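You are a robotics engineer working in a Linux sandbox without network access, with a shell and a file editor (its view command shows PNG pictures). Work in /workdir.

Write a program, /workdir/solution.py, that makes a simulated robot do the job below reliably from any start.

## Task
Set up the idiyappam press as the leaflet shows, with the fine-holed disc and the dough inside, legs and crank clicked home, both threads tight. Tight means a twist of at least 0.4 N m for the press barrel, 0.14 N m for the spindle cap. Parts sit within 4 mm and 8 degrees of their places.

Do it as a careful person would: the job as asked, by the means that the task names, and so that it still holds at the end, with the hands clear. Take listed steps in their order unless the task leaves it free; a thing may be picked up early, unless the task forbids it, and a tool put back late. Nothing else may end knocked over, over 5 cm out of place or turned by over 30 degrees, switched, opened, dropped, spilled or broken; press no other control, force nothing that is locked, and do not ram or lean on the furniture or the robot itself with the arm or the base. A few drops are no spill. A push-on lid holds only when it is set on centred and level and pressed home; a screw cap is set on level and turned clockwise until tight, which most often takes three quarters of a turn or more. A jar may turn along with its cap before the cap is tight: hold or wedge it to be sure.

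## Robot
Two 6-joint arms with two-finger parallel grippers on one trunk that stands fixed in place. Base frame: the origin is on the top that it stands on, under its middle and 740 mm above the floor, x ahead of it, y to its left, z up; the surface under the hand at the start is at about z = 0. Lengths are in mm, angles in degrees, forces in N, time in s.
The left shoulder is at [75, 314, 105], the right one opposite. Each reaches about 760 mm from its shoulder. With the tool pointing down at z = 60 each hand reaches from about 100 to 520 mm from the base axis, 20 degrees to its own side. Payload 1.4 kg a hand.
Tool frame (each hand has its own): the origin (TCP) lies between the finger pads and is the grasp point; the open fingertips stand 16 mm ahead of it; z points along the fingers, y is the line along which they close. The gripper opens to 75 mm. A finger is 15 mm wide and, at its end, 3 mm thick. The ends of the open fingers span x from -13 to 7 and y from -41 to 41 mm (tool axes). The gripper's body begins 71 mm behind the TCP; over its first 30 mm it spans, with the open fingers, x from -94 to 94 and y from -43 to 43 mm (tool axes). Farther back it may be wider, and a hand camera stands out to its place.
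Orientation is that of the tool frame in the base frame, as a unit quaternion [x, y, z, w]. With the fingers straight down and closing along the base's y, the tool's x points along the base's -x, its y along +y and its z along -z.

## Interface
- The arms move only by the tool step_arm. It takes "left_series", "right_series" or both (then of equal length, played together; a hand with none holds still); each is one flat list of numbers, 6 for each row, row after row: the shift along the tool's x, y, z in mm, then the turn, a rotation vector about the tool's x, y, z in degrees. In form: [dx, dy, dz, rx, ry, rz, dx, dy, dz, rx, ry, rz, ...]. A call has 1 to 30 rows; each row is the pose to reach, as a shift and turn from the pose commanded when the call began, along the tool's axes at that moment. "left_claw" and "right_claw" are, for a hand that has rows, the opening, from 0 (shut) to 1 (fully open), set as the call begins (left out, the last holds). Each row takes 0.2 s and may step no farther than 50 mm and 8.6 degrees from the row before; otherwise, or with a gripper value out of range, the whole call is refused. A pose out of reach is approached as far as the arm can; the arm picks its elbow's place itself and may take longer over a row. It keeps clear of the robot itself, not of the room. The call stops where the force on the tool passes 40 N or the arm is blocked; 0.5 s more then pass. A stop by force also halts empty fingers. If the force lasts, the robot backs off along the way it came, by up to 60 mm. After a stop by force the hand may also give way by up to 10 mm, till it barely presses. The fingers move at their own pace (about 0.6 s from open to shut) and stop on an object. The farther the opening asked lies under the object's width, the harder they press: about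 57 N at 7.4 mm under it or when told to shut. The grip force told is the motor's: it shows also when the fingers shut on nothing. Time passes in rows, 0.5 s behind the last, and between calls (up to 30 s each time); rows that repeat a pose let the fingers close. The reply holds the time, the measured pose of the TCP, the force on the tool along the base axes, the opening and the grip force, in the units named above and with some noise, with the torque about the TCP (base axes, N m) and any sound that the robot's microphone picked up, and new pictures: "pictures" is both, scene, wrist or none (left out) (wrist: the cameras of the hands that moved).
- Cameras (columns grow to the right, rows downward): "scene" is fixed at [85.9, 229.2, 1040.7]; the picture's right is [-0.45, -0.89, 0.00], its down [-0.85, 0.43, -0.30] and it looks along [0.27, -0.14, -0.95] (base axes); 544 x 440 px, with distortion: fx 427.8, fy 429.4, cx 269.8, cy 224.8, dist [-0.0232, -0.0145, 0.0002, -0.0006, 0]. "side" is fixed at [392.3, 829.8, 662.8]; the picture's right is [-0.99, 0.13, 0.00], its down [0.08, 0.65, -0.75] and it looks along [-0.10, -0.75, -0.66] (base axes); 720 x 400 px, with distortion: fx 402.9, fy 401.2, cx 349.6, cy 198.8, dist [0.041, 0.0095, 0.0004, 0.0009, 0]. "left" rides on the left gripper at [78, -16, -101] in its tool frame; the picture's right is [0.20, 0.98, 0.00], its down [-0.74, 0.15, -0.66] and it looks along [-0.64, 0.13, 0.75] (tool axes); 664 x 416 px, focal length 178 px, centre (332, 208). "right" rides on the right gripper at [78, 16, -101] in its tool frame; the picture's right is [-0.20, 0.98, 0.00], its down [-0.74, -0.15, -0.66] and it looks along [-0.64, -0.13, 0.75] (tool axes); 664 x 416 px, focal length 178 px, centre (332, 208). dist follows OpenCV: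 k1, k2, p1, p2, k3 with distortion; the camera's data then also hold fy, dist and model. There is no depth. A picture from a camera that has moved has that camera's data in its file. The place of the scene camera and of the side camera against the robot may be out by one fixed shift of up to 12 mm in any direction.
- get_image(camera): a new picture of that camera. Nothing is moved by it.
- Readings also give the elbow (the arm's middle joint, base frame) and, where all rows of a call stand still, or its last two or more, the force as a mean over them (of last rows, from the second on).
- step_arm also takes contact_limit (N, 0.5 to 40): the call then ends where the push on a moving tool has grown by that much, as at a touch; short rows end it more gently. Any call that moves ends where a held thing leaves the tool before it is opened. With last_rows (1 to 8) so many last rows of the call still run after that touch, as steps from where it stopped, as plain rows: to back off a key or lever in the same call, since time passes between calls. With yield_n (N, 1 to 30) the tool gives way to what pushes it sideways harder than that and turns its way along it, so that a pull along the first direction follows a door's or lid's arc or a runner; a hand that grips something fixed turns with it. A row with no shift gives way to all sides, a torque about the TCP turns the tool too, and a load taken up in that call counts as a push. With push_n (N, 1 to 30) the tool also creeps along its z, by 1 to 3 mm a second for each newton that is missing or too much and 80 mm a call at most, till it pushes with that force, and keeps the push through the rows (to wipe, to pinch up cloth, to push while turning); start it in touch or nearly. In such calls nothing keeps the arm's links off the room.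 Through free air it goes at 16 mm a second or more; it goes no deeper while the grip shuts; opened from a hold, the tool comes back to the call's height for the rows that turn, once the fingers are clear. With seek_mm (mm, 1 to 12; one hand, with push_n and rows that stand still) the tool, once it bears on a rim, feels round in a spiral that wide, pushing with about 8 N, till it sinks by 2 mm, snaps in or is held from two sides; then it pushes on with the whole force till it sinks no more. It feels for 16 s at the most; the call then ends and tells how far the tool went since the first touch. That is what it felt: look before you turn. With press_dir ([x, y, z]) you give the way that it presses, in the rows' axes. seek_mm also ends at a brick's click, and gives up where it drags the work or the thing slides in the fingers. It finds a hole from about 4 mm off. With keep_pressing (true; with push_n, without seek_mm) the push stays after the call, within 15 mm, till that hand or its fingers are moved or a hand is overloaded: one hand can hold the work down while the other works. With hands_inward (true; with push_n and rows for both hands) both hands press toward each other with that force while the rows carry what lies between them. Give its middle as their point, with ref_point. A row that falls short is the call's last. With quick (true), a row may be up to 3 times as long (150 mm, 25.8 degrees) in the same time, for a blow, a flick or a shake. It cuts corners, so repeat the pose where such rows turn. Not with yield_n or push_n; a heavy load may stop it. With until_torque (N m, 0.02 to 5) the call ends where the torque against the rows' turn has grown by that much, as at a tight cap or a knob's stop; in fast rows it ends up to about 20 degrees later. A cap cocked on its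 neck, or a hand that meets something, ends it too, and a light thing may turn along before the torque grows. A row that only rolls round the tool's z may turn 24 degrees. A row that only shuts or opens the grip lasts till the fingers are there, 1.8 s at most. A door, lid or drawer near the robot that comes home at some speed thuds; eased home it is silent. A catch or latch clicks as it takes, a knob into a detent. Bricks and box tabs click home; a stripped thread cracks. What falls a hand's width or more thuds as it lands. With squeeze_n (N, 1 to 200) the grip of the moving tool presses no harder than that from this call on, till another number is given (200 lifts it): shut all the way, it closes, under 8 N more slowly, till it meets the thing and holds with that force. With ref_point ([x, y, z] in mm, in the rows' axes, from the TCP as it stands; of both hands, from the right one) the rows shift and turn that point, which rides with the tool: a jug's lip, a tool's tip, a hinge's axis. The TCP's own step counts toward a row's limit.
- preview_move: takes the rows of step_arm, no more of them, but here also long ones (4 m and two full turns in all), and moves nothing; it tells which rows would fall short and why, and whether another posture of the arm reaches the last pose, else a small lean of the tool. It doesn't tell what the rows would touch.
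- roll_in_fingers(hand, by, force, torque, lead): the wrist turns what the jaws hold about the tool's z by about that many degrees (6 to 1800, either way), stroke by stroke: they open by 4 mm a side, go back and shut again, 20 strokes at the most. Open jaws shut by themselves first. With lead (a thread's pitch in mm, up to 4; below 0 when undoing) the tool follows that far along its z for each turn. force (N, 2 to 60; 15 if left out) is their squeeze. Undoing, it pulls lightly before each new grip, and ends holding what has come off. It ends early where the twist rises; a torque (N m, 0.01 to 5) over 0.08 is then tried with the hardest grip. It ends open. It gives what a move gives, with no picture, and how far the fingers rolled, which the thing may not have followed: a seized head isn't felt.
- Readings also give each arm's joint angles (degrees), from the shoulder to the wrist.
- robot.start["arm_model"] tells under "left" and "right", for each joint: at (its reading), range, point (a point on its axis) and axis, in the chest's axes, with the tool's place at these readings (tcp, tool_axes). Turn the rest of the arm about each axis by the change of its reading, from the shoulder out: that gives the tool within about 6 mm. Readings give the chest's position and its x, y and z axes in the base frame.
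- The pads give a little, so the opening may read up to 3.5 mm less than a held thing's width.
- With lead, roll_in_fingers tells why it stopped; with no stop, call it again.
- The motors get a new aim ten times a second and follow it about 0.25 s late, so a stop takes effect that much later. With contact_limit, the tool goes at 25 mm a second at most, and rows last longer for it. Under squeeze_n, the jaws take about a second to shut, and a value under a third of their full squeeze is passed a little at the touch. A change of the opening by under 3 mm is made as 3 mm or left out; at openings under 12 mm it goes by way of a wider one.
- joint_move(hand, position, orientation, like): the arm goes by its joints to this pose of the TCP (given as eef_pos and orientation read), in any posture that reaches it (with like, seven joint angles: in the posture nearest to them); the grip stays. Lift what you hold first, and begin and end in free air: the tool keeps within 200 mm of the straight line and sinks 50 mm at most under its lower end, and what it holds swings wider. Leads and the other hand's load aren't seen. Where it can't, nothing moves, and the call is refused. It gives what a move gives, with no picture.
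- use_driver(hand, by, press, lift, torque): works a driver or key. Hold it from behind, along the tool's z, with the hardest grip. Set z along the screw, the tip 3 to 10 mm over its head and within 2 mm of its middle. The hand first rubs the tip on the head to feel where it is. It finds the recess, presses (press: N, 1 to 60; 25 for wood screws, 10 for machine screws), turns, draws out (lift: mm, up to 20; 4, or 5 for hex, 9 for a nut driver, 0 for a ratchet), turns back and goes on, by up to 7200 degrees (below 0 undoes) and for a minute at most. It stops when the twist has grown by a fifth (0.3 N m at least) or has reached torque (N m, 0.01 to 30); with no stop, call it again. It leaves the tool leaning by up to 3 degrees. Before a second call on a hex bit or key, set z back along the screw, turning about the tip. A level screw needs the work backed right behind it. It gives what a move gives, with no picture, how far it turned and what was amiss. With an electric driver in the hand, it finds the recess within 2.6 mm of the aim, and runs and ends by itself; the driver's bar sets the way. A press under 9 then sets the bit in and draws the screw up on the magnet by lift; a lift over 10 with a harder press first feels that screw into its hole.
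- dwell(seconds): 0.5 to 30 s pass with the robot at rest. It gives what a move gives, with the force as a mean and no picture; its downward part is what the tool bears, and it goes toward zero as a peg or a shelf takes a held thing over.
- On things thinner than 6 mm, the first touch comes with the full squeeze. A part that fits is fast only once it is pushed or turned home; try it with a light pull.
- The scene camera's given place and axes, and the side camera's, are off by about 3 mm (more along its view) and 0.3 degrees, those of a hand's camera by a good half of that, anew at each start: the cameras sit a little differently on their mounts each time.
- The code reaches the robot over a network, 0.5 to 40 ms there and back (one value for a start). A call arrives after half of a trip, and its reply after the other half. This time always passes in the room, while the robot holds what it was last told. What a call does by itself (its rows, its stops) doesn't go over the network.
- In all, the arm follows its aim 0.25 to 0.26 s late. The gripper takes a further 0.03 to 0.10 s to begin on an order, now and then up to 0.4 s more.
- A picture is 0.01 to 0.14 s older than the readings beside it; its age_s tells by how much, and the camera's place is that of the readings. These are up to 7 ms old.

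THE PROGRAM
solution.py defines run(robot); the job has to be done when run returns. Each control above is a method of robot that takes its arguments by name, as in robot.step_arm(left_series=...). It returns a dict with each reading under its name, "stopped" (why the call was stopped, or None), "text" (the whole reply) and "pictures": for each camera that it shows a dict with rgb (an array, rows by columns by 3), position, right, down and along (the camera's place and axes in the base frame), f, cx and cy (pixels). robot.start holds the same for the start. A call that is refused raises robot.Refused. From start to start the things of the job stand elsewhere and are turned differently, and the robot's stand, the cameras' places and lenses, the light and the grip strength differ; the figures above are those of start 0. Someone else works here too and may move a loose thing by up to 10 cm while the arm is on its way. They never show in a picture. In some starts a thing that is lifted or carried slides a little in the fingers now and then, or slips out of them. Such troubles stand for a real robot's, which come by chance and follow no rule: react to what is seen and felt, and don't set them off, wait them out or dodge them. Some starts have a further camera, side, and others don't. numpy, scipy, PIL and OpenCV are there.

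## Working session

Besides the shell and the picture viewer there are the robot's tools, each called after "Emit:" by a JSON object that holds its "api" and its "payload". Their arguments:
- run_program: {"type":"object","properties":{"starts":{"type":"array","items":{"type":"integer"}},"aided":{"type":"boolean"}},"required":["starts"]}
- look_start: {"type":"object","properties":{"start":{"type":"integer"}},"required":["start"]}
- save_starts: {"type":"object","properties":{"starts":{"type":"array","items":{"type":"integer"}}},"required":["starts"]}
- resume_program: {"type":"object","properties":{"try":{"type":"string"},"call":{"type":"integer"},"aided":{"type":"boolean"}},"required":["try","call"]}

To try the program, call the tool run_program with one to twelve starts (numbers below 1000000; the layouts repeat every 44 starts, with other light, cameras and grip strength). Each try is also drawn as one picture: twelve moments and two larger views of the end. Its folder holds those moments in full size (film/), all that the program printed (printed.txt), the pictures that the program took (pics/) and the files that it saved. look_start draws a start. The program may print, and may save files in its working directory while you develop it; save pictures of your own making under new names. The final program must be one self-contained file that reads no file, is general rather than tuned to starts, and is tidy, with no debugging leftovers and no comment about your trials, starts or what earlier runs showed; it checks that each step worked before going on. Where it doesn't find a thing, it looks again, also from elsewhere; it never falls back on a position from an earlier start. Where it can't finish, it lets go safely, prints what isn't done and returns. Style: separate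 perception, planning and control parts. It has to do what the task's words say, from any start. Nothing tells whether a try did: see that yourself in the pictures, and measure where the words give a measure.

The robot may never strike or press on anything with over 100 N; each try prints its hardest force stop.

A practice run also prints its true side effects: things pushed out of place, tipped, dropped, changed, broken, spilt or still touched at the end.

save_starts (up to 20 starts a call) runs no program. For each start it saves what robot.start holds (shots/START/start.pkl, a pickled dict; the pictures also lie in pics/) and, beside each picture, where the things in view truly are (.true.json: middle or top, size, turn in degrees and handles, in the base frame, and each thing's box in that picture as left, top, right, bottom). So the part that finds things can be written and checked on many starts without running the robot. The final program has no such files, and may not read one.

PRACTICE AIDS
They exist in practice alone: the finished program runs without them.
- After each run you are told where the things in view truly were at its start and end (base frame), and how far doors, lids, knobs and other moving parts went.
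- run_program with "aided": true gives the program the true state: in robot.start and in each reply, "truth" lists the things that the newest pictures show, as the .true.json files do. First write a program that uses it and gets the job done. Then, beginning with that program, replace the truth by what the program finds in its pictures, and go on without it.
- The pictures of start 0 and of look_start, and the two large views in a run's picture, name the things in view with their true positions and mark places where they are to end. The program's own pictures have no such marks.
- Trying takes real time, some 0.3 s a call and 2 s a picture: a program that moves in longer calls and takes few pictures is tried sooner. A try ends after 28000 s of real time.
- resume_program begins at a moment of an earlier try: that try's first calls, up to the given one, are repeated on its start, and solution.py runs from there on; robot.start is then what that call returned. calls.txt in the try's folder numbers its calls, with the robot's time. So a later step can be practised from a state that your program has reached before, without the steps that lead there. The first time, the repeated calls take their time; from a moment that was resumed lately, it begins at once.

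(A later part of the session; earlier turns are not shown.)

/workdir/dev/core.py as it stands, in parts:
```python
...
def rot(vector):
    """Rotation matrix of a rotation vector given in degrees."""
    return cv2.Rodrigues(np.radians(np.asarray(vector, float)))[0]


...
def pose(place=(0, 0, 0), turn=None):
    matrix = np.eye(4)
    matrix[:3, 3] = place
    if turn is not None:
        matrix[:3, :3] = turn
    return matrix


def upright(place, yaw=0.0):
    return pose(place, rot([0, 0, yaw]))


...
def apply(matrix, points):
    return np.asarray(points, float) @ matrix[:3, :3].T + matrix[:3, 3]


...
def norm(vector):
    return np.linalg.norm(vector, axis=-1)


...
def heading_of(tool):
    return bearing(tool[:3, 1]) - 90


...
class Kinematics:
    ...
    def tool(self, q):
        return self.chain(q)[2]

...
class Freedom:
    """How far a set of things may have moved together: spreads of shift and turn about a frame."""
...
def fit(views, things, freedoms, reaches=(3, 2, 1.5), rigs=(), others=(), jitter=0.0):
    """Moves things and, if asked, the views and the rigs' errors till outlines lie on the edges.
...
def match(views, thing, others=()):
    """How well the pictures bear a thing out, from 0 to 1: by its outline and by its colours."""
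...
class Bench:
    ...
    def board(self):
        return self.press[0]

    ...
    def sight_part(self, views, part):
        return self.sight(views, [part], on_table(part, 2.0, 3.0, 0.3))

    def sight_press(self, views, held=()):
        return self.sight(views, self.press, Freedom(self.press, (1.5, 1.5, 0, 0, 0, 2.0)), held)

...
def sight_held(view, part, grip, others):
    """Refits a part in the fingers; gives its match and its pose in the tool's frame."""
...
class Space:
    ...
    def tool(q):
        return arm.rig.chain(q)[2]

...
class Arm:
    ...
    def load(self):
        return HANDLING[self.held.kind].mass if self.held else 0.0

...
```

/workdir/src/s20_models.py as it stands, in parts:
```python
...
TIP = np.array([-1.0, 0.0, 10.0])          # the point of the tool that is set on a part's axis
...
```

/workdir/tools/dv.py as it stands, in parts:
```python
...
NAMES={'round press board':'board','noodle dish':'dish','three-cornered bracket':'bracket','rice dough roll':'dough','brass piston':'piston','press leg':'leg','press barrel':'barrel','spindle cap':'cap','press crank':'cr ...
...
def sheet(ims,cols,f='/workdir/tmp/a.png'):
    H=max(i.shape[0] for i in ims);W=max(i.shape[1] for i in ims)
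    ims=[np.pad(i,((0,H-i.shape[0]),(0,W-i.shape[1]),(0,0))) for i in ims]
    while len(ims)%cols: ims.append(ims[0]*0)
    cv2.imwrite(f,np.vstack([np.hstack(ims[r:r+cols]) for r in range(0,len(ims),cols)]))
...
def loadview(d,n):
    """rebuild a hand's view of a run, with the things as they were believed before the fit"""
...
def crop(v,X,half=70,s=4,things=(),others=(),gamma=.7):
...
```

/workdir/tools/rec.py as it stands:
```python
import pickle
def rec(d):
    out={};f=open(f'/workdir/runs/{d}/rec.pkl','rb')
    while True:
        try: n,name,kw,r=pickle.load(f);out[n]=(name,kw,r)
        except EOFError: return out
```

```bash
cd /workdir; sed -n '/STEP 6/,$p' runs/022_start0/out.txt | grep -e sight_press -e sight_fitted -e STEP -e sight_part| sed 's/tilt [^ ]* //g;s/trim.*//' | cut -c1-170 | head -22; sed -n '/STEP 7/,/STEP 8/p' runs/022_start0/out.txt | grep -e 'press [14]' -e fingers | awk '{print $1,$2,$3,$5,$7,$(NF-2)}' | sed 's/fingers 0.*/|/;s/.*fingers.*//' | awk '/\|/{printf "\n";next} NF{printf "%s/%s ",$5,$6}'; echo; sed -n '/STEP 7/,/STEP 8/p' runs/022_start0/out.txt | tail -22 | cut -c1-130
python - <<'E'
import sys;sys.path.insert(0,'tools')
from dv import *
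ims=[]
for d,n in (('022_start1',96),('022_start1',99),('022_start4',59),('022_start4',50)):
    v=loadview(d,n)
    t=v.held or min(v.bench.loose,key=lambda t:norm(t.place-v.tool[:3,3]+(0,0,100)))
    X=apply(t.pose,(0,0,50))
    if v.held: sight_held(v,t,v.grip,[])
    else: v.bench.sight_part([v],t)
    ims+=[crop(v,X,55,4),crop(v,X,55,4,[t])]
sheet(ims[::2]+ims[1::2],4)
E
```

```text
 200  === STEP 6 set in the barrel clock 302.1 cpu 59.68
 203  sight_part 0.61 barrel@[ 441.5 -109.3    4. ] err[ 2.6 -2.6  0. ] yaw2.1 
 206  sight_part 0.56 barrel@[ 441.7 -109.2    4. ] err[ 2.7 -2.5  0. ] yaw2.6 
 212  sight_press 0.54 board@[364.1  71.5  -0. ] err[ 4.1 -2.5 -0. ] yaw-0.4 | disc@[365.3  72.4  95. ] err[ 4.3 -1.6  0. ] yaw0.0 
 215  sight_press 0.53 board@[364.1  72.   -0. ] err[ 4.1 -2.  -0. ] yaw-0.0 | disc@[365.2  72.8  95. ] err[ 4.2 -1.2  0. ] yaw-0.0 
 221  sight_press 0.5 board@[363.8  71.7  -0. ] err[ 3.8 -2.3 -0. ] yaw-0.5 | disc@[364.9  72.5  95. ] err[ 3.9 -1.5  0. ] yaw0.0 
 221  sight_fitted 0.61 barrel@[364.2  71.9 105.7] err[ 4.4 -1.9  0.7] yaw2.3 off [-0.3 -0.2  0.7]
 221  === STEP 7 screw the barrel tight clock 334.1 cpu 62.03
 224  sight_press 0.65 board@[363.8  72.1  -0. ] err[ 3.8 -1.9 -0. ] yaw-0.2 | barrel@[364.2  72.3 105. ] err[ 4.4 -1.5 -0. ] yaw2.6 
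 389  sight_press 0.28 board@[365.2  73.   -0. ] err[ 0.2 -5.  -0. ] yaw11.7 | barrel@[365.6  73.3  99. ] err[-0.2 -4.7  0. ] yaw-6.7 
 389  sight_part 0.46 barrel@[365.4  77.6  99. ] err[-0.5 -0.4  0. ] yaw-5.7 
 389  === STEP 8 set in the dough clock 622.5 cpu 66.29
 391  sight_part 0.79 dough@[358.2 -94.8   3.8] err[ 3.2 -2.8 -0.2] yaw-0.0 
 394  sight_part 0.72 dough@[358.1 -94.9   3.7] err[ 3.1 -2.9 -0.3] yaw-0.0 
 400  sight_press 0.4 board@[368.2  73.   -0. ] err[ 3.2 -5.  -0. ] yaw8.3 | barrel@[368.6  77.5  99. ] err[ 2.7 -0.5  0. ] yaw-9.2 
 403  sight_press 0.36 board@[368.8  73.1  -0. ] err[ 3.8 -4.9 -0. ] yaw5.9 | barrel@[369.4  77.6  99. ] err[ 3.6 -0.3  0. ] yaw-11.5 
 414  sight_press 0.3 board@[370.1  73.9  -0. ] err[ 5.1 -4.1 -0. ] yaw4.2 | barrel@[370.9  78.3  99. ] err[6.4 1.3 0. ] yaw-14.3 
 414  sight_fitted 0.4 dough@[369.2  77.4  98.3] err[ 4.2 -1.6 -0.7] yaw0.0 off [-0.2 -0.2 -0.7]
 414  === STEP 9 set in the piston clock 654.9 cpu 68.65
 416  sight_part 0.77 piston@[ 342.6 -171.8    3.7] err[ 3.6 -2.8 -0.3] yaw-0.0 
 419  sight_part 0.79 piston@[ 342.8 -171.9    3.6] err[ 3.8 -2.9 -0.4] yaw-0.0 
 425  sight_press 0.36 board@[370.2  74.4  -0. ] err[ 5.2 -3.6 -0. ] yaw4.1 | dough@[369.3  78.   99. ] err[ 4.3 -1.   0. ] yaw0.0 

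1.4/0.17 0.9/0.12 1.38/0.13 1.12/0.14 
1.34/0.11 0.99/0.11 0.69/0.13 0.48/0.07 
1.08/0.14 0.69/0.13 0.91/0.14 0.89/0.09 
1.02/0.16 0.88/0.12 1.01/0.12 1.16/0.12 
1.04/0.15 0.59/0.12 1.06/0.12 0.28/0.13 
1.16/0.14 1.04/0.15 0.78/0.12 0.5/0.12 
1.38/0.11 0.63/0.11 0.95/0.11 0.47/0.1 
0.96/0.11 0.83/0.13 0.86/0.11 0.58/0.08 
1.06/0.12 0.78/0.13 1.05/0.13 0.95/0.09 
0.92/0.11 1.3/0.17 1.23/0.19 0.87/0.15 0.89/0.15 0.54/0.19 0.6/0.17 0.5/0.1 0.51/0.1 0.94/0.12 1.04/0.14 1.03/0.08 
0.72/0.09 1.07/0.1 1.05/0.15 1.01/0.13 0.83/0.13 0.66/0.13 1.12/0.15 0.76/0.17 0.67/0.12 0.94/0.14 0.62/0.11 0.52/0.09 
1.0/0.13 1.21/0.2 1.24/0.16 1.09/0.15 0.73/0.14 1.69/0.29 1.92/0.42 2.34/0.41 1.29/0.27 1.68/0.42 2.42/0.53 2.9/0.6 3.48/0.59 3.8/0.61 4.3/0.67 4.47/0.65 4.36/0.63 4.45/0.61 4.93/0.69 
 369  press 4.5 hd -12.86 lag 1.24 miss [-0.  -0.5 -0.1] z 171.16 F [ 2.3 -2.   5.8] M 0.16 gap 47.3
 370  press 4.5 hd -20.86 lag 1.09 miss [-0.1 -0.7 -0.1] z 171.03 F [ 1.7 -2.7  7.1] M 0.15 gap 47.3
 371  press 4.5 hd -28.86 lag 0.73 miss [-0.1 -0.7 -0. ] z 171.02 F [ 0.9 -3.7  6.9] M 0.14 gap 47.3
 372  press 4.5 hd -36.86 lag 1.69 miss [-0.3 -0.9 -0.1] z 170.9 F [ 2.  -3.2  6.3] M 0.29 gap 47.3
 373  press 17.0 hd -38.86 lag 1.92 miss [-1.7  1.4 -2.1] z 168.76 F [ 0.9 -2.3 17.5] M 0.42 gap 47.3
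 374  press 17.0 hd -40.86 lag 2.34 miss [-2.2  1.8 -1.2] z 167.61 F [-0.5 -2.3 19.2] M 0.41 gap 47.3
 375  press 17.0 hd -42.86 lag 1.29 miss [-2.7  2.4  0.3] z 167.92 F [-0.8 -1.4 19.3] M 0.27 gap 47.1
 376  press 17.0 hd -44.86 lag 1.68 miss [-2.9  2.6  0.6] z 168.51 F [-2.1 -2.3 18.1] M 0.42 gap 46.8
 377  press 17.0 hd -46.86 lag 2.42 miss [-2.8  2.7 -0.2] z 168.27 F [-3.3 -2.2 16.7] M 0.53 gap 46.8
 378  press 17.0 hd -48.86 lag 2.9 miss [-2.4  3.2 -0.6] z 167.62 F [-4.  -1.8 17. ] M 0.6 gap 46.8
 379  press 17.0 hd -50.86 lag 3.48 miss [-1.9  4.1 -1.1] z 166.56 F [-4.  -1.2 16.7] M 0.59 gap 46.8
 380  press 17.0 hd -52.86 lag 3.8 miss [-0.9  4.7 -0.8] z 165.73 F [-4.5 -0.8 15.9] M 0.61 gap 46.8
 381  press 17.0 hd -54.86 lag 4.3 miss [-0.3  5.6  0.7] z 166.48 F [-2.7 -0.6 17.1] M 0.67 gap 46.8
 382  press 17.0 hd -56.86 lag 4.47 miss [-0.2  5.8  0.6] z 167.04 F [-2.6  0.2 16.1] M 0.65 gap 46.8
 383  press 17.0 hd -58.86 lag 4.36 miss [2.  7.3 0.3] z 167.31 F [-2.8 -0.1 16.4] M 0.63 gap 46.8
 384  press 17.0 hd -60.86 lag 4.45 miss [2.2 5.7 0.3] z 167.59 F [-2.4  0.  15.2] M 0.61 gap 46.8
 385  press 17.0 hd -62.86 lag 4.93 miss [3.  6.3 0.7] z 168.33 F [-3.1  0.1 15.6] M 0.69 gap 46.8
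 386  press 0.0 hd -57.93 lag -0.03 miss [ 1.4 -2.3  2.9] z 171.2 F [-1.3  0.6  0.4] M 0.11 gap 46.8
 387  fingers 68 -> 67.9
 389  sight_press 0.28 board@[365.2  73.   -0. ] err[ 0.2 -5.  -0. ] yaw11.7 tilt 0.0/0 | barrel@[365.6  73.3  99. ] err[-0.2 -4.7
 389  sight_part 0.46 barrel@[365.4  77.6  99. ] err[-0.5 -0.4  0. ] yaw-5.7 tilt 0.0/0 trim [ 0.9  3.8  3.5 -6.   3.1 -2.9]
 389  === STEP 8 set in the dough clock 622.5 cpu 66.29
```

View /workdir/tmp/a.png

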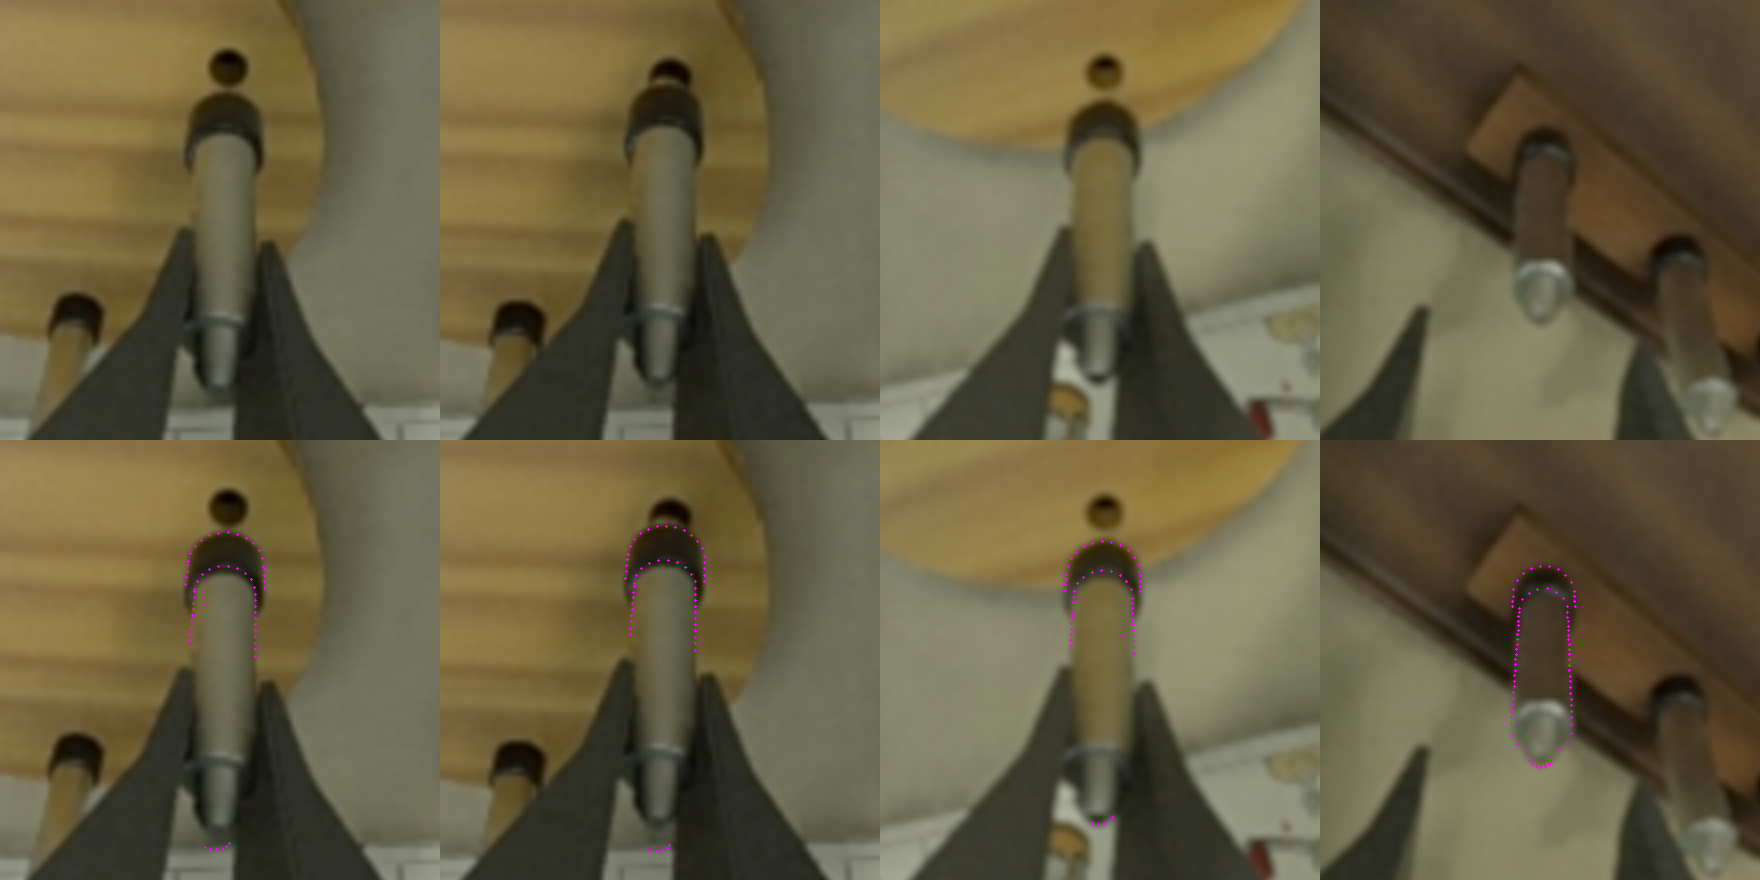

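```bash
cd /workdir; cat > tools/tw.sh <<'E'
# usage: tw.sh run step : readings of the last strokes
sed -n "/STEP $2 /,/STEP $(($2+1)) /p" runs/$1/out.txt | grep -e 'press [1-9]' -e 'fingers 0' | awk '/fingers/{printf "\n";next} {printf "%s%s/%s ",($3>5?"*":""),$7,$(NF-2)}' | tail -${3:-3}; echo
E
for s in 2 3; do for k in 7 11; do echo "-- $s $k"; bash tools/tw.sh 022_start$s $k 3; done; done; python - <<'E'
import sys;sys.path.insert(0,'tools')
from rec import rec
for s in range(6):
    R=rec(f'022_start{s}');print(s,[max(r.get(h+'_grasp_force',0) for _,_,r in R.values()) for h in('left','right')])
E
for s in 2 3; do sed -n '/STEP 6/,$p' runs/022_start$s/out.txt | grep -e sight_fitted -e sight_held -e snap| cut -c1-125 | sed 's/@\[[^]]*\]//'; done
```

```text
-- 2 7
1.35/0.08 1.02/0.15 0.99/0.06 1.1/0.12 1.15/0.13 0.81/0.09 0.83/0.13 1.29/0.12 1.31/0.15 1.47/0.12 1.07/0.09 1.15/0.1 
1.09/0.08 1.26/0.09 1.05/0.11 0.99/0.15 1.25/0.09 0.81/0.05 1.28/0.14 1.1/0.13 1.13/0.15 1.0/0.09 1.22/0.1 1.26/0.09 
1.31/0.12 0.86/0.12 0.67/0.08 1.09/0.1 0.86/0.14 1.07/0.27 *1.43/0.3 *2.19/0.33 *2.7/0.41 *2.84/0.55 *4.02/0.63 *4.59/0.75 
-- 2 11
1.36/0.09 1.2/0.12 1.29/0.09 0.92/0.07 0.87/0.08 0.96/0.1 0.88/0.09 0.9/0.11 1.28/0.09 1.07/0.06 1.12/0.09 0.92/0.05 
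1.24/0.1 0.89/0.1 1.12/0.08 1.15/0.06 0.8/0.08 0.69/0.11 0.88/0.08 1.04/0.1 1.09/0.11 1.08/0.09 1.1/0.07 1.18/0.08 
1.17/0.08 1.61/0.16 1.8/0.2 2.02/0.25 *1.96/0.26 *2.03/0.33 *1.93/0.25 *3.13/0.55 
-- 3 7
0.88/0.1 0.91/0.13 1.13/0.14 1.04/0.11 0.93/0.11 0.95/0.12 0.83/0.12 1.1/0.1 0.94/0.11 0.85/0.13 0.9/0.12 0.86/0.14 
1.11/0.14 1.33/0.09 1.1/0.1 1.22/0.13 1.37/0.09 0.97/0.14 1.11/0.16 0.71/0.12 0.9/0.07 0.79/0.1 1.12/0.12 1.35/0.13 
0.9/0.11 1.07/0.13 1.0/0.09 0.9/0.16 1.0/0.11 1.43/0.17 2.13/0.4 *2.64/0.43 *3.53/0.54 *4.08/0.63 *3.98/0.65 *4.41/0.67 
-- 3 11
0.86/0.01 1.03/0.1 1.02/0.09 0.93/0.05 0.82/0.08 0.62/0.07 1.04/0.12 1.33/0.11 1.19/0.11 0.75/0.07 0.91/0.12 1.17/0.08 
0.53/0.1 0.97/0.08 1.02/0.07 1.14/0.09 1.07/0.15 0.93/0.11 0.79/0.13 0.97/0.1 0.55/0.09 0.68/0.04 1.01/0.08 0.82/0.07 
1.25/0.07 0.86/0.14 1.65/0.15 1.47/0.24 *1.59/0.28 *1.78/0.24 *1.55/0.25 *1.78/0.3 *2.98/0.49 
0 [57.9, 57.4]
1 [57.6, 0.2]
2 [50.9, 0.3]
3 [52.7, 52.9]
4 [54.1, 0.2]
5 [54.4, 54.2]
 212  sight_held 0.69 barrel err[-9.4  2.6  0.6] yaw1.3 tilt 1.2/1 moved [ 0.8 -0.3  0.2] [-0.2 -0.8  0.2
 215  sight_held 0.68 barrel err[-11.1   1.9   1.7] yaw1.1 tilt 0.4/1 moved [ 0.3 -0.1 -0.1] [-0.1 -0.1  
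 222  sight_fitted 0.72 barrel err[-11.4   1.6   0.6] yaw2.3 tilt 0.4/0 off [-0.  -0.2  0.6]
 393  sight_held 0.36 dough err[-9.9  1.7  0.1] yaw0.0 tilt 1.0/0 moved [ 0.8 -0.8 -0.5] [ 0.2 -1.4 -0.1]
 396  sight_held 0.37 dough err[-10.5   0.2   0.7] yaw-0.0 tilt 0.7/1 moved [ 0.4 -0.3 -0.1] [ 0.  -0.7 -
 407  sight_fitted 0.38 dough err[-10.2   0.6  -1. ] yaw-0.0 tilt 1.2/0 off [-0.7 -0.5 -1. ]
 418  sight_held 0.65 piston err[-12.    1.2   0.4] yaw-0.0 tilt 1.5/1 moved [-0.1 -0.3 -0.2] [ 0.3 -0.7 
 421  sight_held 0.68 piston err[-12.2   1.6   0.2] yaw-0.0 tilt 0.4/1 moved [ 0.2  0.  -0.4] [0.  0.2 0.
 429  sight_fitted 0.64 piston err[-10.9   0.9  -0.6] yaw0.0 tilt 1.6/0 off [ 0.9 -0.1 -0.6]
 440  sight_held 0.63 cap err[-11.3   3.2   1.1] yaw-0.0 tilt 0.2/1 moved [ 0.8 -0.5  0. ] [ 0. -1. -0.]
 443  sight_held 0.64 cap err[-10.9   2.1   0.9] yaw-0.0 tilt 0.4/1 moved [ 0.4 -0.2 -0.2] [ 0.2 -0.2 -0.
 450  sight_fitted 0.63 cap err[-11.1   2.    0.3] yaw-0.0 tilt 0.9/0 off [ 0.2 -0.1  0.3]
 617  sight_held 0.66 crank err[-10.    2.6   2.3] yaw-0.5 tilt 0.8/1 moved [ 0.3 -0.1  0.5] [-0.2 -1.   
 620  sight_held 0.67 crank err[-11.    1.6   1.3] yaw0.0 tilt 0.2/0 moved [ 0.1 -0.2 -0.2] [ 0.  -0.1 -0
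 631  > ['heard: snap']
 635  sight_fitted 0.68 crank err[-11.1   1.9   0.5] yaw0.1 tilt 2.1/0 off [0.4 0.  0.5]
 210  sight_held 0.64 barrel err[2.1 4.2 0.5] yaw2.8 tilt 0.6/0 moved [0.4 0.2 0.4] [ 0.1 -0.5 -0. ]
 213  sight_held 0.64 barrel err[2.6 2.6 1.4] yaw2.2 tilt 0.4/1 moved [0.2 0.1 0. ] [ 0.  -0.2  0. ]
 219  sight_fitted 0.7 barrel err[3.6 3.2 0.4] yaw2.1 tilt 0.5/0 off [0.3 0.1 0.4]
 390  sight_held 0.42 dough err[3.2 3.8 0.5] yaw0.0 tilt 0.7/0 moved [ 0.1 -0.1 -0. ] [ 0.  -0.8 -0. ]
 393  sight_held 0.44 dough err[4.  3.7 1.3] yaw-0.0 tilt 1.0/1 moved [0.6 0.1 0. ] [ 0.1 -1.3 -0. ]
 404  sight_fitted 0.4 dough err[ 4.5  4.1 -1.1] yaw0.0 tilt 1.2/0 off [-0.2 -0.5 -1.1]
 415  sight_held 0.77 piston err[2.2 2.9 0.8] yaw-0.0 tilt 0.6/1 moved [-0.  -0.   0.4] [ 0.  -0.1 -0. ]
 418  sight_held 0.78 piston err[1.9 2.4 1.2] yaw0.0 tilt 0.2/0 moved [-0.  -0.1 -0. ] [ 0.   0.2 -0. ]
 426  sight_fitted 0.52 piston err[ 3.6  4.2 -0.7] yaw-0.0 tilt 1.6/0 off [ 1.1  1.6 -0.7]
 437  sight_held 0.69 cap err[2.7 2.9 1.1] yaw-0.0 tilt 0.9/0 moved [0.4 0.1 0.3] [ 0.1 -0.7 -0. ]
 440  sight_held 0.69 cap err[2.2 2.9 0.5] yaw-0.0 tilt 0.4/1 moved [ 0.2  0.1 -0.2] [-0.  -0.2  0. ]
 446  sight_fitted 0.71 cap err[3.5 3.2 0.5] yaw-0.0 tilt 0.3/0 off [-0.4 -0.3  0.5]
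 614  sight_held 0.67 crank err[2.3 3.5 3.6] yaw-0.0 tilt 0.8/2 moved [0.4 0.5 1. ] [-0.3 -0.9 -0.4]
 617  sight_held 0.69 crank err[2.  2.9 2.3] yaw-0.0 tilt 0.7/1 moved [-0.  -0.  -0.1] [ 0.1  0.2 -0.1]
 630  > ['heard: snap']
 634  sight_fitted 0.71 crank err[1.8 3.2 1. ] yaw1.1 tilt 1.5/0 off [-0.5 -0.5  1. ]
```

```bash
cd /workdir; cat >> tools/dv.py <<'E'
def true_place(t):
    k=NAMES[t['name']];P=upright([*t['centre'][:2],t['foot_top_z'][0]],t['yaw'])
    return (P@pose([{'barrel':-21.5,'crank':-27}.get(k,0),-15.5*(k=='bracket'),0]))[:3,3]
def true_of(v,th):
    c=[t for t in v.truth if NAMES.get(t['name'])==th.kind]
    return min(c,key=lambda t:norm(true_place(t)-th.place)) if c else None
def numbers(d): return sorted(int(x.split('/')[-1][:-4]) for x in glob.glob(f'/workdir/runs/{d}/views/*'))
E
cat > tmp/held.py <<'E'
import sys;sys.path.insert(0,'tools')
from dv import *
rows={}
for d in sys.argv[1:]:
    last=None
    for n in numbers(d)[20:]:
        s=pickle.load(open(f'runs/{d}/views/{n}.pkl','rb'))
        if not s['held']: last=None;continue
        v=loadview(d,n);p=v.held
        if last is None: last=v.grip.copy()
        if v.bench.sight_press([v],[p])<.45: continue
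        t=true_of(v,p);tb=true_of(v,v.bench.board)
        if not t or not tb: continue
        off=v.bench.board.place-true_place(tb);R=rot([0,0,heading_of(v.tool)]);out=[]
        mid=(0,0,47) if p.kind=='leg' else (0,0,0)
        def err(): return R.T@(apply(p.pose,mid)-mid-off-true_place(t))
        p.pose=v.tool@last;out+=[*err(),match([v],p)]
        for spread,reaches in (((.6,.3,.5,.4,1,.5),(2.5,2,1.5)),((1,.5,.5,.5,1.5,.5),(3,2,1.5))):
            if p.kind=='dish': spread=(1.5,.7,1,3,3,2)
            p.pose=v.tool@last;fit([v],[p],[Freedom([p],spread,upright(apply(v.tool,TIP),heading_of(v.tool)))],reaches)
            out+=[*err(),match([v],p)]
        rows.setdefault(p.kind,[]).append(out)
for k,A in rows.items():
    A=np.array(A);print(k,len(A),'\n mean',A.mean(0),'\n sd  ',A.std(0),'\n minq',A.min(0)[3::4],'max|e|',abs(A).max(0)[[0,1,2,4,5,6]])
E
python tmp/held.py 021_start{0,1,2,3} 022_start{0,1,2,3,4}
```

```text
leg 67 
 mean [-0.03  0.27  0.18  0.35 -0.04  0.11  0.1   0.38 -0.05  0.09  0.11  0.39] 
 sd   [0.52 0.54 0.64 0.04 0.47 0.5  0.6  0.04 0.52 0.5  0.61 0.04] 
 minq [0.25 0.28 0.28] max|e| [1.32 1.29 2.07 1.41 1.01 1.78]
dish 8 
 mean [-0.98 -1.33  0.96  0.33  0.65 -0.93  0.46  0.6   0.67 -0.94  0.43  0.6 ] 
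 sd   [0.41 0.63 0.7  0.02 0.61 0.7  0.82 0.12 0.66 0.7  0.78 0.12] 
 minq [0.31 0.45 0.45] max|e| [1.64 2.06 2.1  1.22 2.1  1.4 ]
bracket 8 
 mean [0.11 0.15 1.23 0.61 0.23 0.12 1.08 0.64 0.24 0.12 1.08 0.64] 
 sd   [0.37 0.56 0.41 0.04 0.26 0.59 0.44 0.02 0.26 0.6  0.43 0.02] 
 minq [0.54 0.61 0.61] max|e| [0.92 0.83 2.06 0.63 0.84 1.97]
disc 8 
 mean [0.66 0.17 0.11 0.57 0.6  0.07 0.01 0.7  0.56 0.05 0.03 0.7 ] 
 sd   [0.74 0.49 0.4  0.14 0.64 0.58 0.42 0.06 0.65 0.58 0.46 0.06] 
 minq [0.36 0.63 0.64] max|e| [1.45 1.15 0.68 1.38 1.09 0.92]
barrel 6 
 mean [ 0.25  0.03  0.76  0.57  0.79 -0.23  1.06  0.64  0.81 -0.24  1.08  0.64] 
 sd   [0.9  0.28 0.56 0.07 0.73 0.34 0.49 0.04 0.7  0.35 0.49 0.04] 
 minq [0.47 0.58 0.58] max|e| [1.61 0.4  1.81 1.87 0.64 1.84]
piston 13 
 mean [-0.51  0.5   0.52  0.59 -0.39  0.34  0.86  0.71 -0.36  0.33  0.86  0.71] 
 sd   [0.42 0.65 0.4  0.06 0.41 0.64 0.34 0.03 0.41 0.65 0.34 0.03] 
 minq [0.55 0.65 0.65] max|e| [1.21 1.43 1.06 1.19 1.29 1.51]
dough 4 
 mean [ 0.45 -0.22  0.93  0.38  0.55 -0.29  0.97  0.39  0.74 -0.41  0.91  0.4 ] 
 sd   [0.17 0.03 0.35 0.02 0.2  0.09 0.33 0.03 0.38 0.2  0.35 0.03] 
 minq [0.36 0.36 0.35] max|e| [0.7  0.27 1.36 0.72 0.38 1.32]
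cap 4 
 mean [-1.15  0.04  0.75  0.61 -0.46 -0.09  0.84  0.66 -0.21 -0.12  0.75  0.67] 
 sd   [0.38 0.16 0.33 0.04 0.38 0.21 0.25 0.03 0.42 0.23 0.22 0.03] 
 minq [0.56 0.63 0.64] max|e| [1.58 0.22 1.13 1.1  0.41 1.12]
crank 4 
 mean [-0.41 -0.06  1.34  0.44  0.23 -0.1   1.93  0.66  0.64 -0.15  1.81  0.67] 
 sd   [0.98 0.51 0.28 0.09 0.81 0.5  0.44 0.   0.69 0.51 0.44 0.  ] 
 minq [0.32 0.66 0.66] max|e| [1.46 0.78 1.73 1.38 0.7  2.55]
```

```bash
cd /workdir && ls -la src dev tools && wc -l src/* && cat src/s00_head.py src/s10_geom.py
```

```text
dev:
total 132
drwxr-xr-x  3 agent agent  4096 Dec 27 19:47 .
drwxr-xr-x 10 agent agent  4096 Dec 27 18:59 ..
drwxr-xr-x  2 agent agent  4096 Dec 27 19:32 __pycache__
-rw-r--r--  1 agent agent  1567 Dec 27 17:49 base0.py
-rw-r--r--  1 agent agent  2755 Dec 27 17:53 base1.py
-rw-r--r--  1 agent agent  4981 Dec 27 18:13 base2.py
-rw-r--r--  1 agent agent 76888 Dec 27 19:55 core.py
-rw-r--r--  1 agent agent  1472 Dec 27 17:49 e1.py
-rw-r--r--  1 agent agent  1864 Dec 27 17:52 kin.py
-rw-r--r--  1 agent agent  8204 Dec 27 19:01 lab.py
-rw-r--r--  1 agent agent  6289 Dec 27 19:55 wrap.py

src:
total 108
drwxr-xr-x  2 agent agent  4096 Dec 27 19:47 .
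drwxr-xr-x 10 agent agent  4096 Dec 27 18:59 ..
-rw-r--r--  1 agent agent   459 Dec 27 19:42 s00_head.py
-rw-r--r--  1 agent agent  5351 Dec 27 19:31 s10_geom.py
-rw-r--r--  1 agent agent 13403 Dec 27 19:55 s20_models.py
-rw-r--r--  1 agent agent 15767 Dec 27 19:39 s30_vision.py
-rw-r--r--  1 agent agent  4763 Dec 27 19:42 s40_search.py
-rw-r--r--  1 agent agent  5554 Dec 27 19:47 s50_bench.py
-rw-r--r--  1 agent agent 10186 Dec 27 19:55 s60_plan.py
-rw-r--r--  1 agent agent  8936 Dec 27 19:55 s70_control.py
-rw-r--r--  1 agent agent 12453 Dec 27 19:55 s80_job.py

tools:
total 68
drwxr-xr-x  3 agent agent 4096 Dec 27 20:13 .
drwxr-xr-x 10 agent agent 4096 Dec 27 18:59 ..
drwxr-xr-x  2 agent agent 4096 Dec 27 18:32 __pycache__
-rw-r--r--  1 agent agent  310 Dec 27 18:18 build.py
-rw-r--r--  1 agent agent  435 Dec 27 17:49 crop.py
-rw-r--r--  1 agent agent 5703 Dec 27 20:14 dv.py
-rw-r--r--  1 agent agent  380 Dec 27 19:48 ed.py
-rw-r--r--  1 agent agent 3086 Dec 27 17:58 kinfit.py
-rw-r--r--  1 agent agent 1233 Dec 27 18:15 ortho.py
-rw-r--r--  1 agent agent  525 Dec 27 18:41 pv.py
-rw-r--r--  1 agent agent  190 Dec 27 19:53 rec.py
-rw-r--r--  1 agent agent 4564 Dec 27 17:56 sfm.py
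-rw-r--r--  1 agent agent 3493 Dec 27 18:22 shapefit.py
-rw-r--r--  1 agent agent  298 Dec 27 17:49 truth.py
-rw-r--r--  1 agent agent  252 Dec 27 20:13 tw.sh
   13 src/s00_head.py
  150 src/s10_geom.py
  265 src/s20_models.py
  306 src/s30_vision.py
  104 src/s40_search.py
  109 src/s50_bench.py
  236 src/s60_plan.py
  186 src/s70_control.py
  297 src/s80_job.py
 1666 total
"""Sets up an idiyappam press with a two-armed robot, following the leaflet.

Lengths are in mm, angles in degrees, forces in N; poses are 4x4 matrices in the base frame.
The file is laid out as geometry, models of the things, perception, planning, control, the job.
"""
import functools
import itertools
from dataclasses import dataclass, field

import cv2
import numpy as np
from scipy.spatial import ConvexHull
from scipy.spatial.transform import Rotation
# ======================================================================================
# Geometry and kinematics
# ======================================================================================

UP = np.array([0.0, 0.0, 1.0])


def rot(vector):
    """Rotation matrix of a rotation vector given in degrees."""
    return cv2.Rodrigues(np.radians(np.asarray(vector, float)))[0]


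def rotvec(matrix):
    return Rotation.from_matrix(matrix[:3, :3]).as_rotvec(degrees=True)


def pose(place=(0, 0, 0), turn=None):
    matrix = np.eye(4)
    matrix[:3, 3] = place
    if turn is not None:
        matrix[:3, :3] = turn
    return matrix


def upright(place, yaw=0.0):
    return pose(place, rot([0, 0, yaw]))


def inverse(matrix):
    return pose(-matrix[:3, :3].T @ matrix[:3, 3], matrix[:3, :3].T)


def apply(matrix, points):
    return np.asarray(points, float) @ matrix[:3, :3].T + matrix[:3, 3]


def shifted(matrix, shift):
    return pose(shift) @ matrix


def turn_about(pivot, vector):
    """The motion that turns space about a point."""
    turn = rot(vector)
    return pose(pivot - turn @ pivot, turn)


def yaw_of(matrix):
    return np.degrees(np.arctan2(matrix[1, 0] - matrix[0, 1], matrix[0, 0] + matrix[1, 1]))


def lean_of(matrix):
    return np.degrees(np.arccos(np.clip(matrix[2, 2], -1, 1)))


def bearing(vector):
    return np.degrees(np.arctan2(vector[1], vector[0]))


def polar(radius, angle, z=0.0):
    return np.array([radius * np.cos(np.radians(angle)), radius * np.sin(np.radians(angle)), z])


def wrap(angle, period=360.0):
    return (angle + period / 2) % period - period / 2


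def norm(vector):
    return np.linalg.norm(vector, axis=-1)


def tool_turn(heading, tilt):
    """Fingers closing level, leaning from straight down toward the heading by the tilt."""
    return rot([0, 0, heading]) @ rot([0, 180 - tilt, 0])


def heading_of(tool):
    return bearing(tool[:3, 1]) - 90


def tilt_of(tool):
    return bearing((-tool[2, 2], -tool[2, 0]))


class Kinematics:
    """One arm: base yaw, three parallel pitch joints, wrist yaw and wrist roll."""

    SHOULDER, UPPER_ARM, FOREARM, WRIST = (20, 0, 0), (0, 0, 264), (245, 0, 60), (74, 0, 0)
    TCP = np.array([44.0, 0.0, 166.3])
    FLANGE = rot([0, 90, 0])
    LOW = np.array([-148.0, -88, -66, -88, -88, -118])
    HIGH = np.array([148.0, 118, 85, 88, 88, 118])
    MASSES = (1.4, 1.0, 0.45, 0.35, 0.7)

    def __init__(self, base):
        self.base = np.asarray(base, float)

    def chain(self, q):
        """Points on the joints' axes, the axes, and the tool's pose."""
        points, axes = [self.base], [UP]
        turn, place = rot([0, 0, q[0]]), self.base
        for link, angle in zip((self.SHOULDER, self.UPPER_ARM, self.FOREARM), q[1:4]):
            place = place + turn @ link
            points.append(place)
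            axes.append(turn[:, 1])
            turn = turn @ rot([0, angle, 0])
        place = place + turn @ self.WRIST
        points += [place, place]
        axes.append(-turn[:, 2])
        turn = turn @ rot([0, 0, -q[4]])
        axes.append(turn[:, 0])
        turn = turn @ rot([q[5], 0, 0]) @ self.FLANGE
        return np.array(points), np.array(axes), pose(place + turn @ self.TCP, turn)

    def tool(self, q):
        return self.chain(q)[2]

    def jacobian(self, q, point):
        """Shift (mm) of a point on the tool and turn (degrees) for a degree of each joint."""
        points, axes, _ = self.chain(q)
        return np.vstack([np.radians(np.cross(axes, point - points).T), axes.T])

    def joints(self, tool):
        """Joint angles for a pose; beyond reach the elbow comes out straight, past its limit."""
        wrist = apply(tool, -self.TCP) - self.base
        yaw = bearing(wrist)
        hand = rot([0, 0, -yaw]) @ tool[:3, :3] @ self.FLANGE.T
        pitch = np.arctan2(-hand[2, 0], hand[0, 0])
        out = np.hypot(*wrist[:2]) - self.SHOULDER[0] - self.WRIST[0] * np.cos(pitch)
        up = wrist[2] + self.WRIST[0] * np.sin(pitch)
        upper, fore, span = self.UPPER_ARM[2], norm(self.FOREARM), np.hypot(out, up)
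        bend = np.arccos(np.clip((upper ** 2 + span ** 2 - fore ** 2) / (2 * upper * span), -1, 1))
        shoulder = np.pi / 2 - np.arctan2(up, out) - bend
        forearm = (np.arctan2(self.FOREARM[2], self.FOREARM[0])
                   - np.arctan2(up - upper * np.cos(shoulder), out - upper * np.sin(shoulder)))
        return np.r_[yaw, np.degrees([shoulder, forearm - shoulder, pitch - forearm,
                                      -np.arcsin(np.clip(hand[1, 0], -1, 1)),
                                      np.arctan2(-hand[1, 2], hand[1, 1])])]

    def margin(self, q):
        """Degrees to the nearest joint limit."""
        return min((q - self.LOW).min(), (self.HIGH - q).min())

    def gravity(self, q, load=0.0):
        """Torques (N m) that the arm's weight, and a load (kg) at the TCP, put on the joints."""
        points, axes, tool = self.chain(q)
        centres = [*(points[1:4] + points[2:5]) / 2, points[4], apply(tool, (-35, 0, -85))]
        weights = [*zip(range(1, 6), self.MASSES, centres), (5, load, tool[:3, 3])]
        lever = np.cross(UP, axes)
        return np.array([sum(-9.81e-3 * mass * (centre - points[j]) @ lever[j]
                             for link, mass, centre in weights if link >= j) for j in range(6)])
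```

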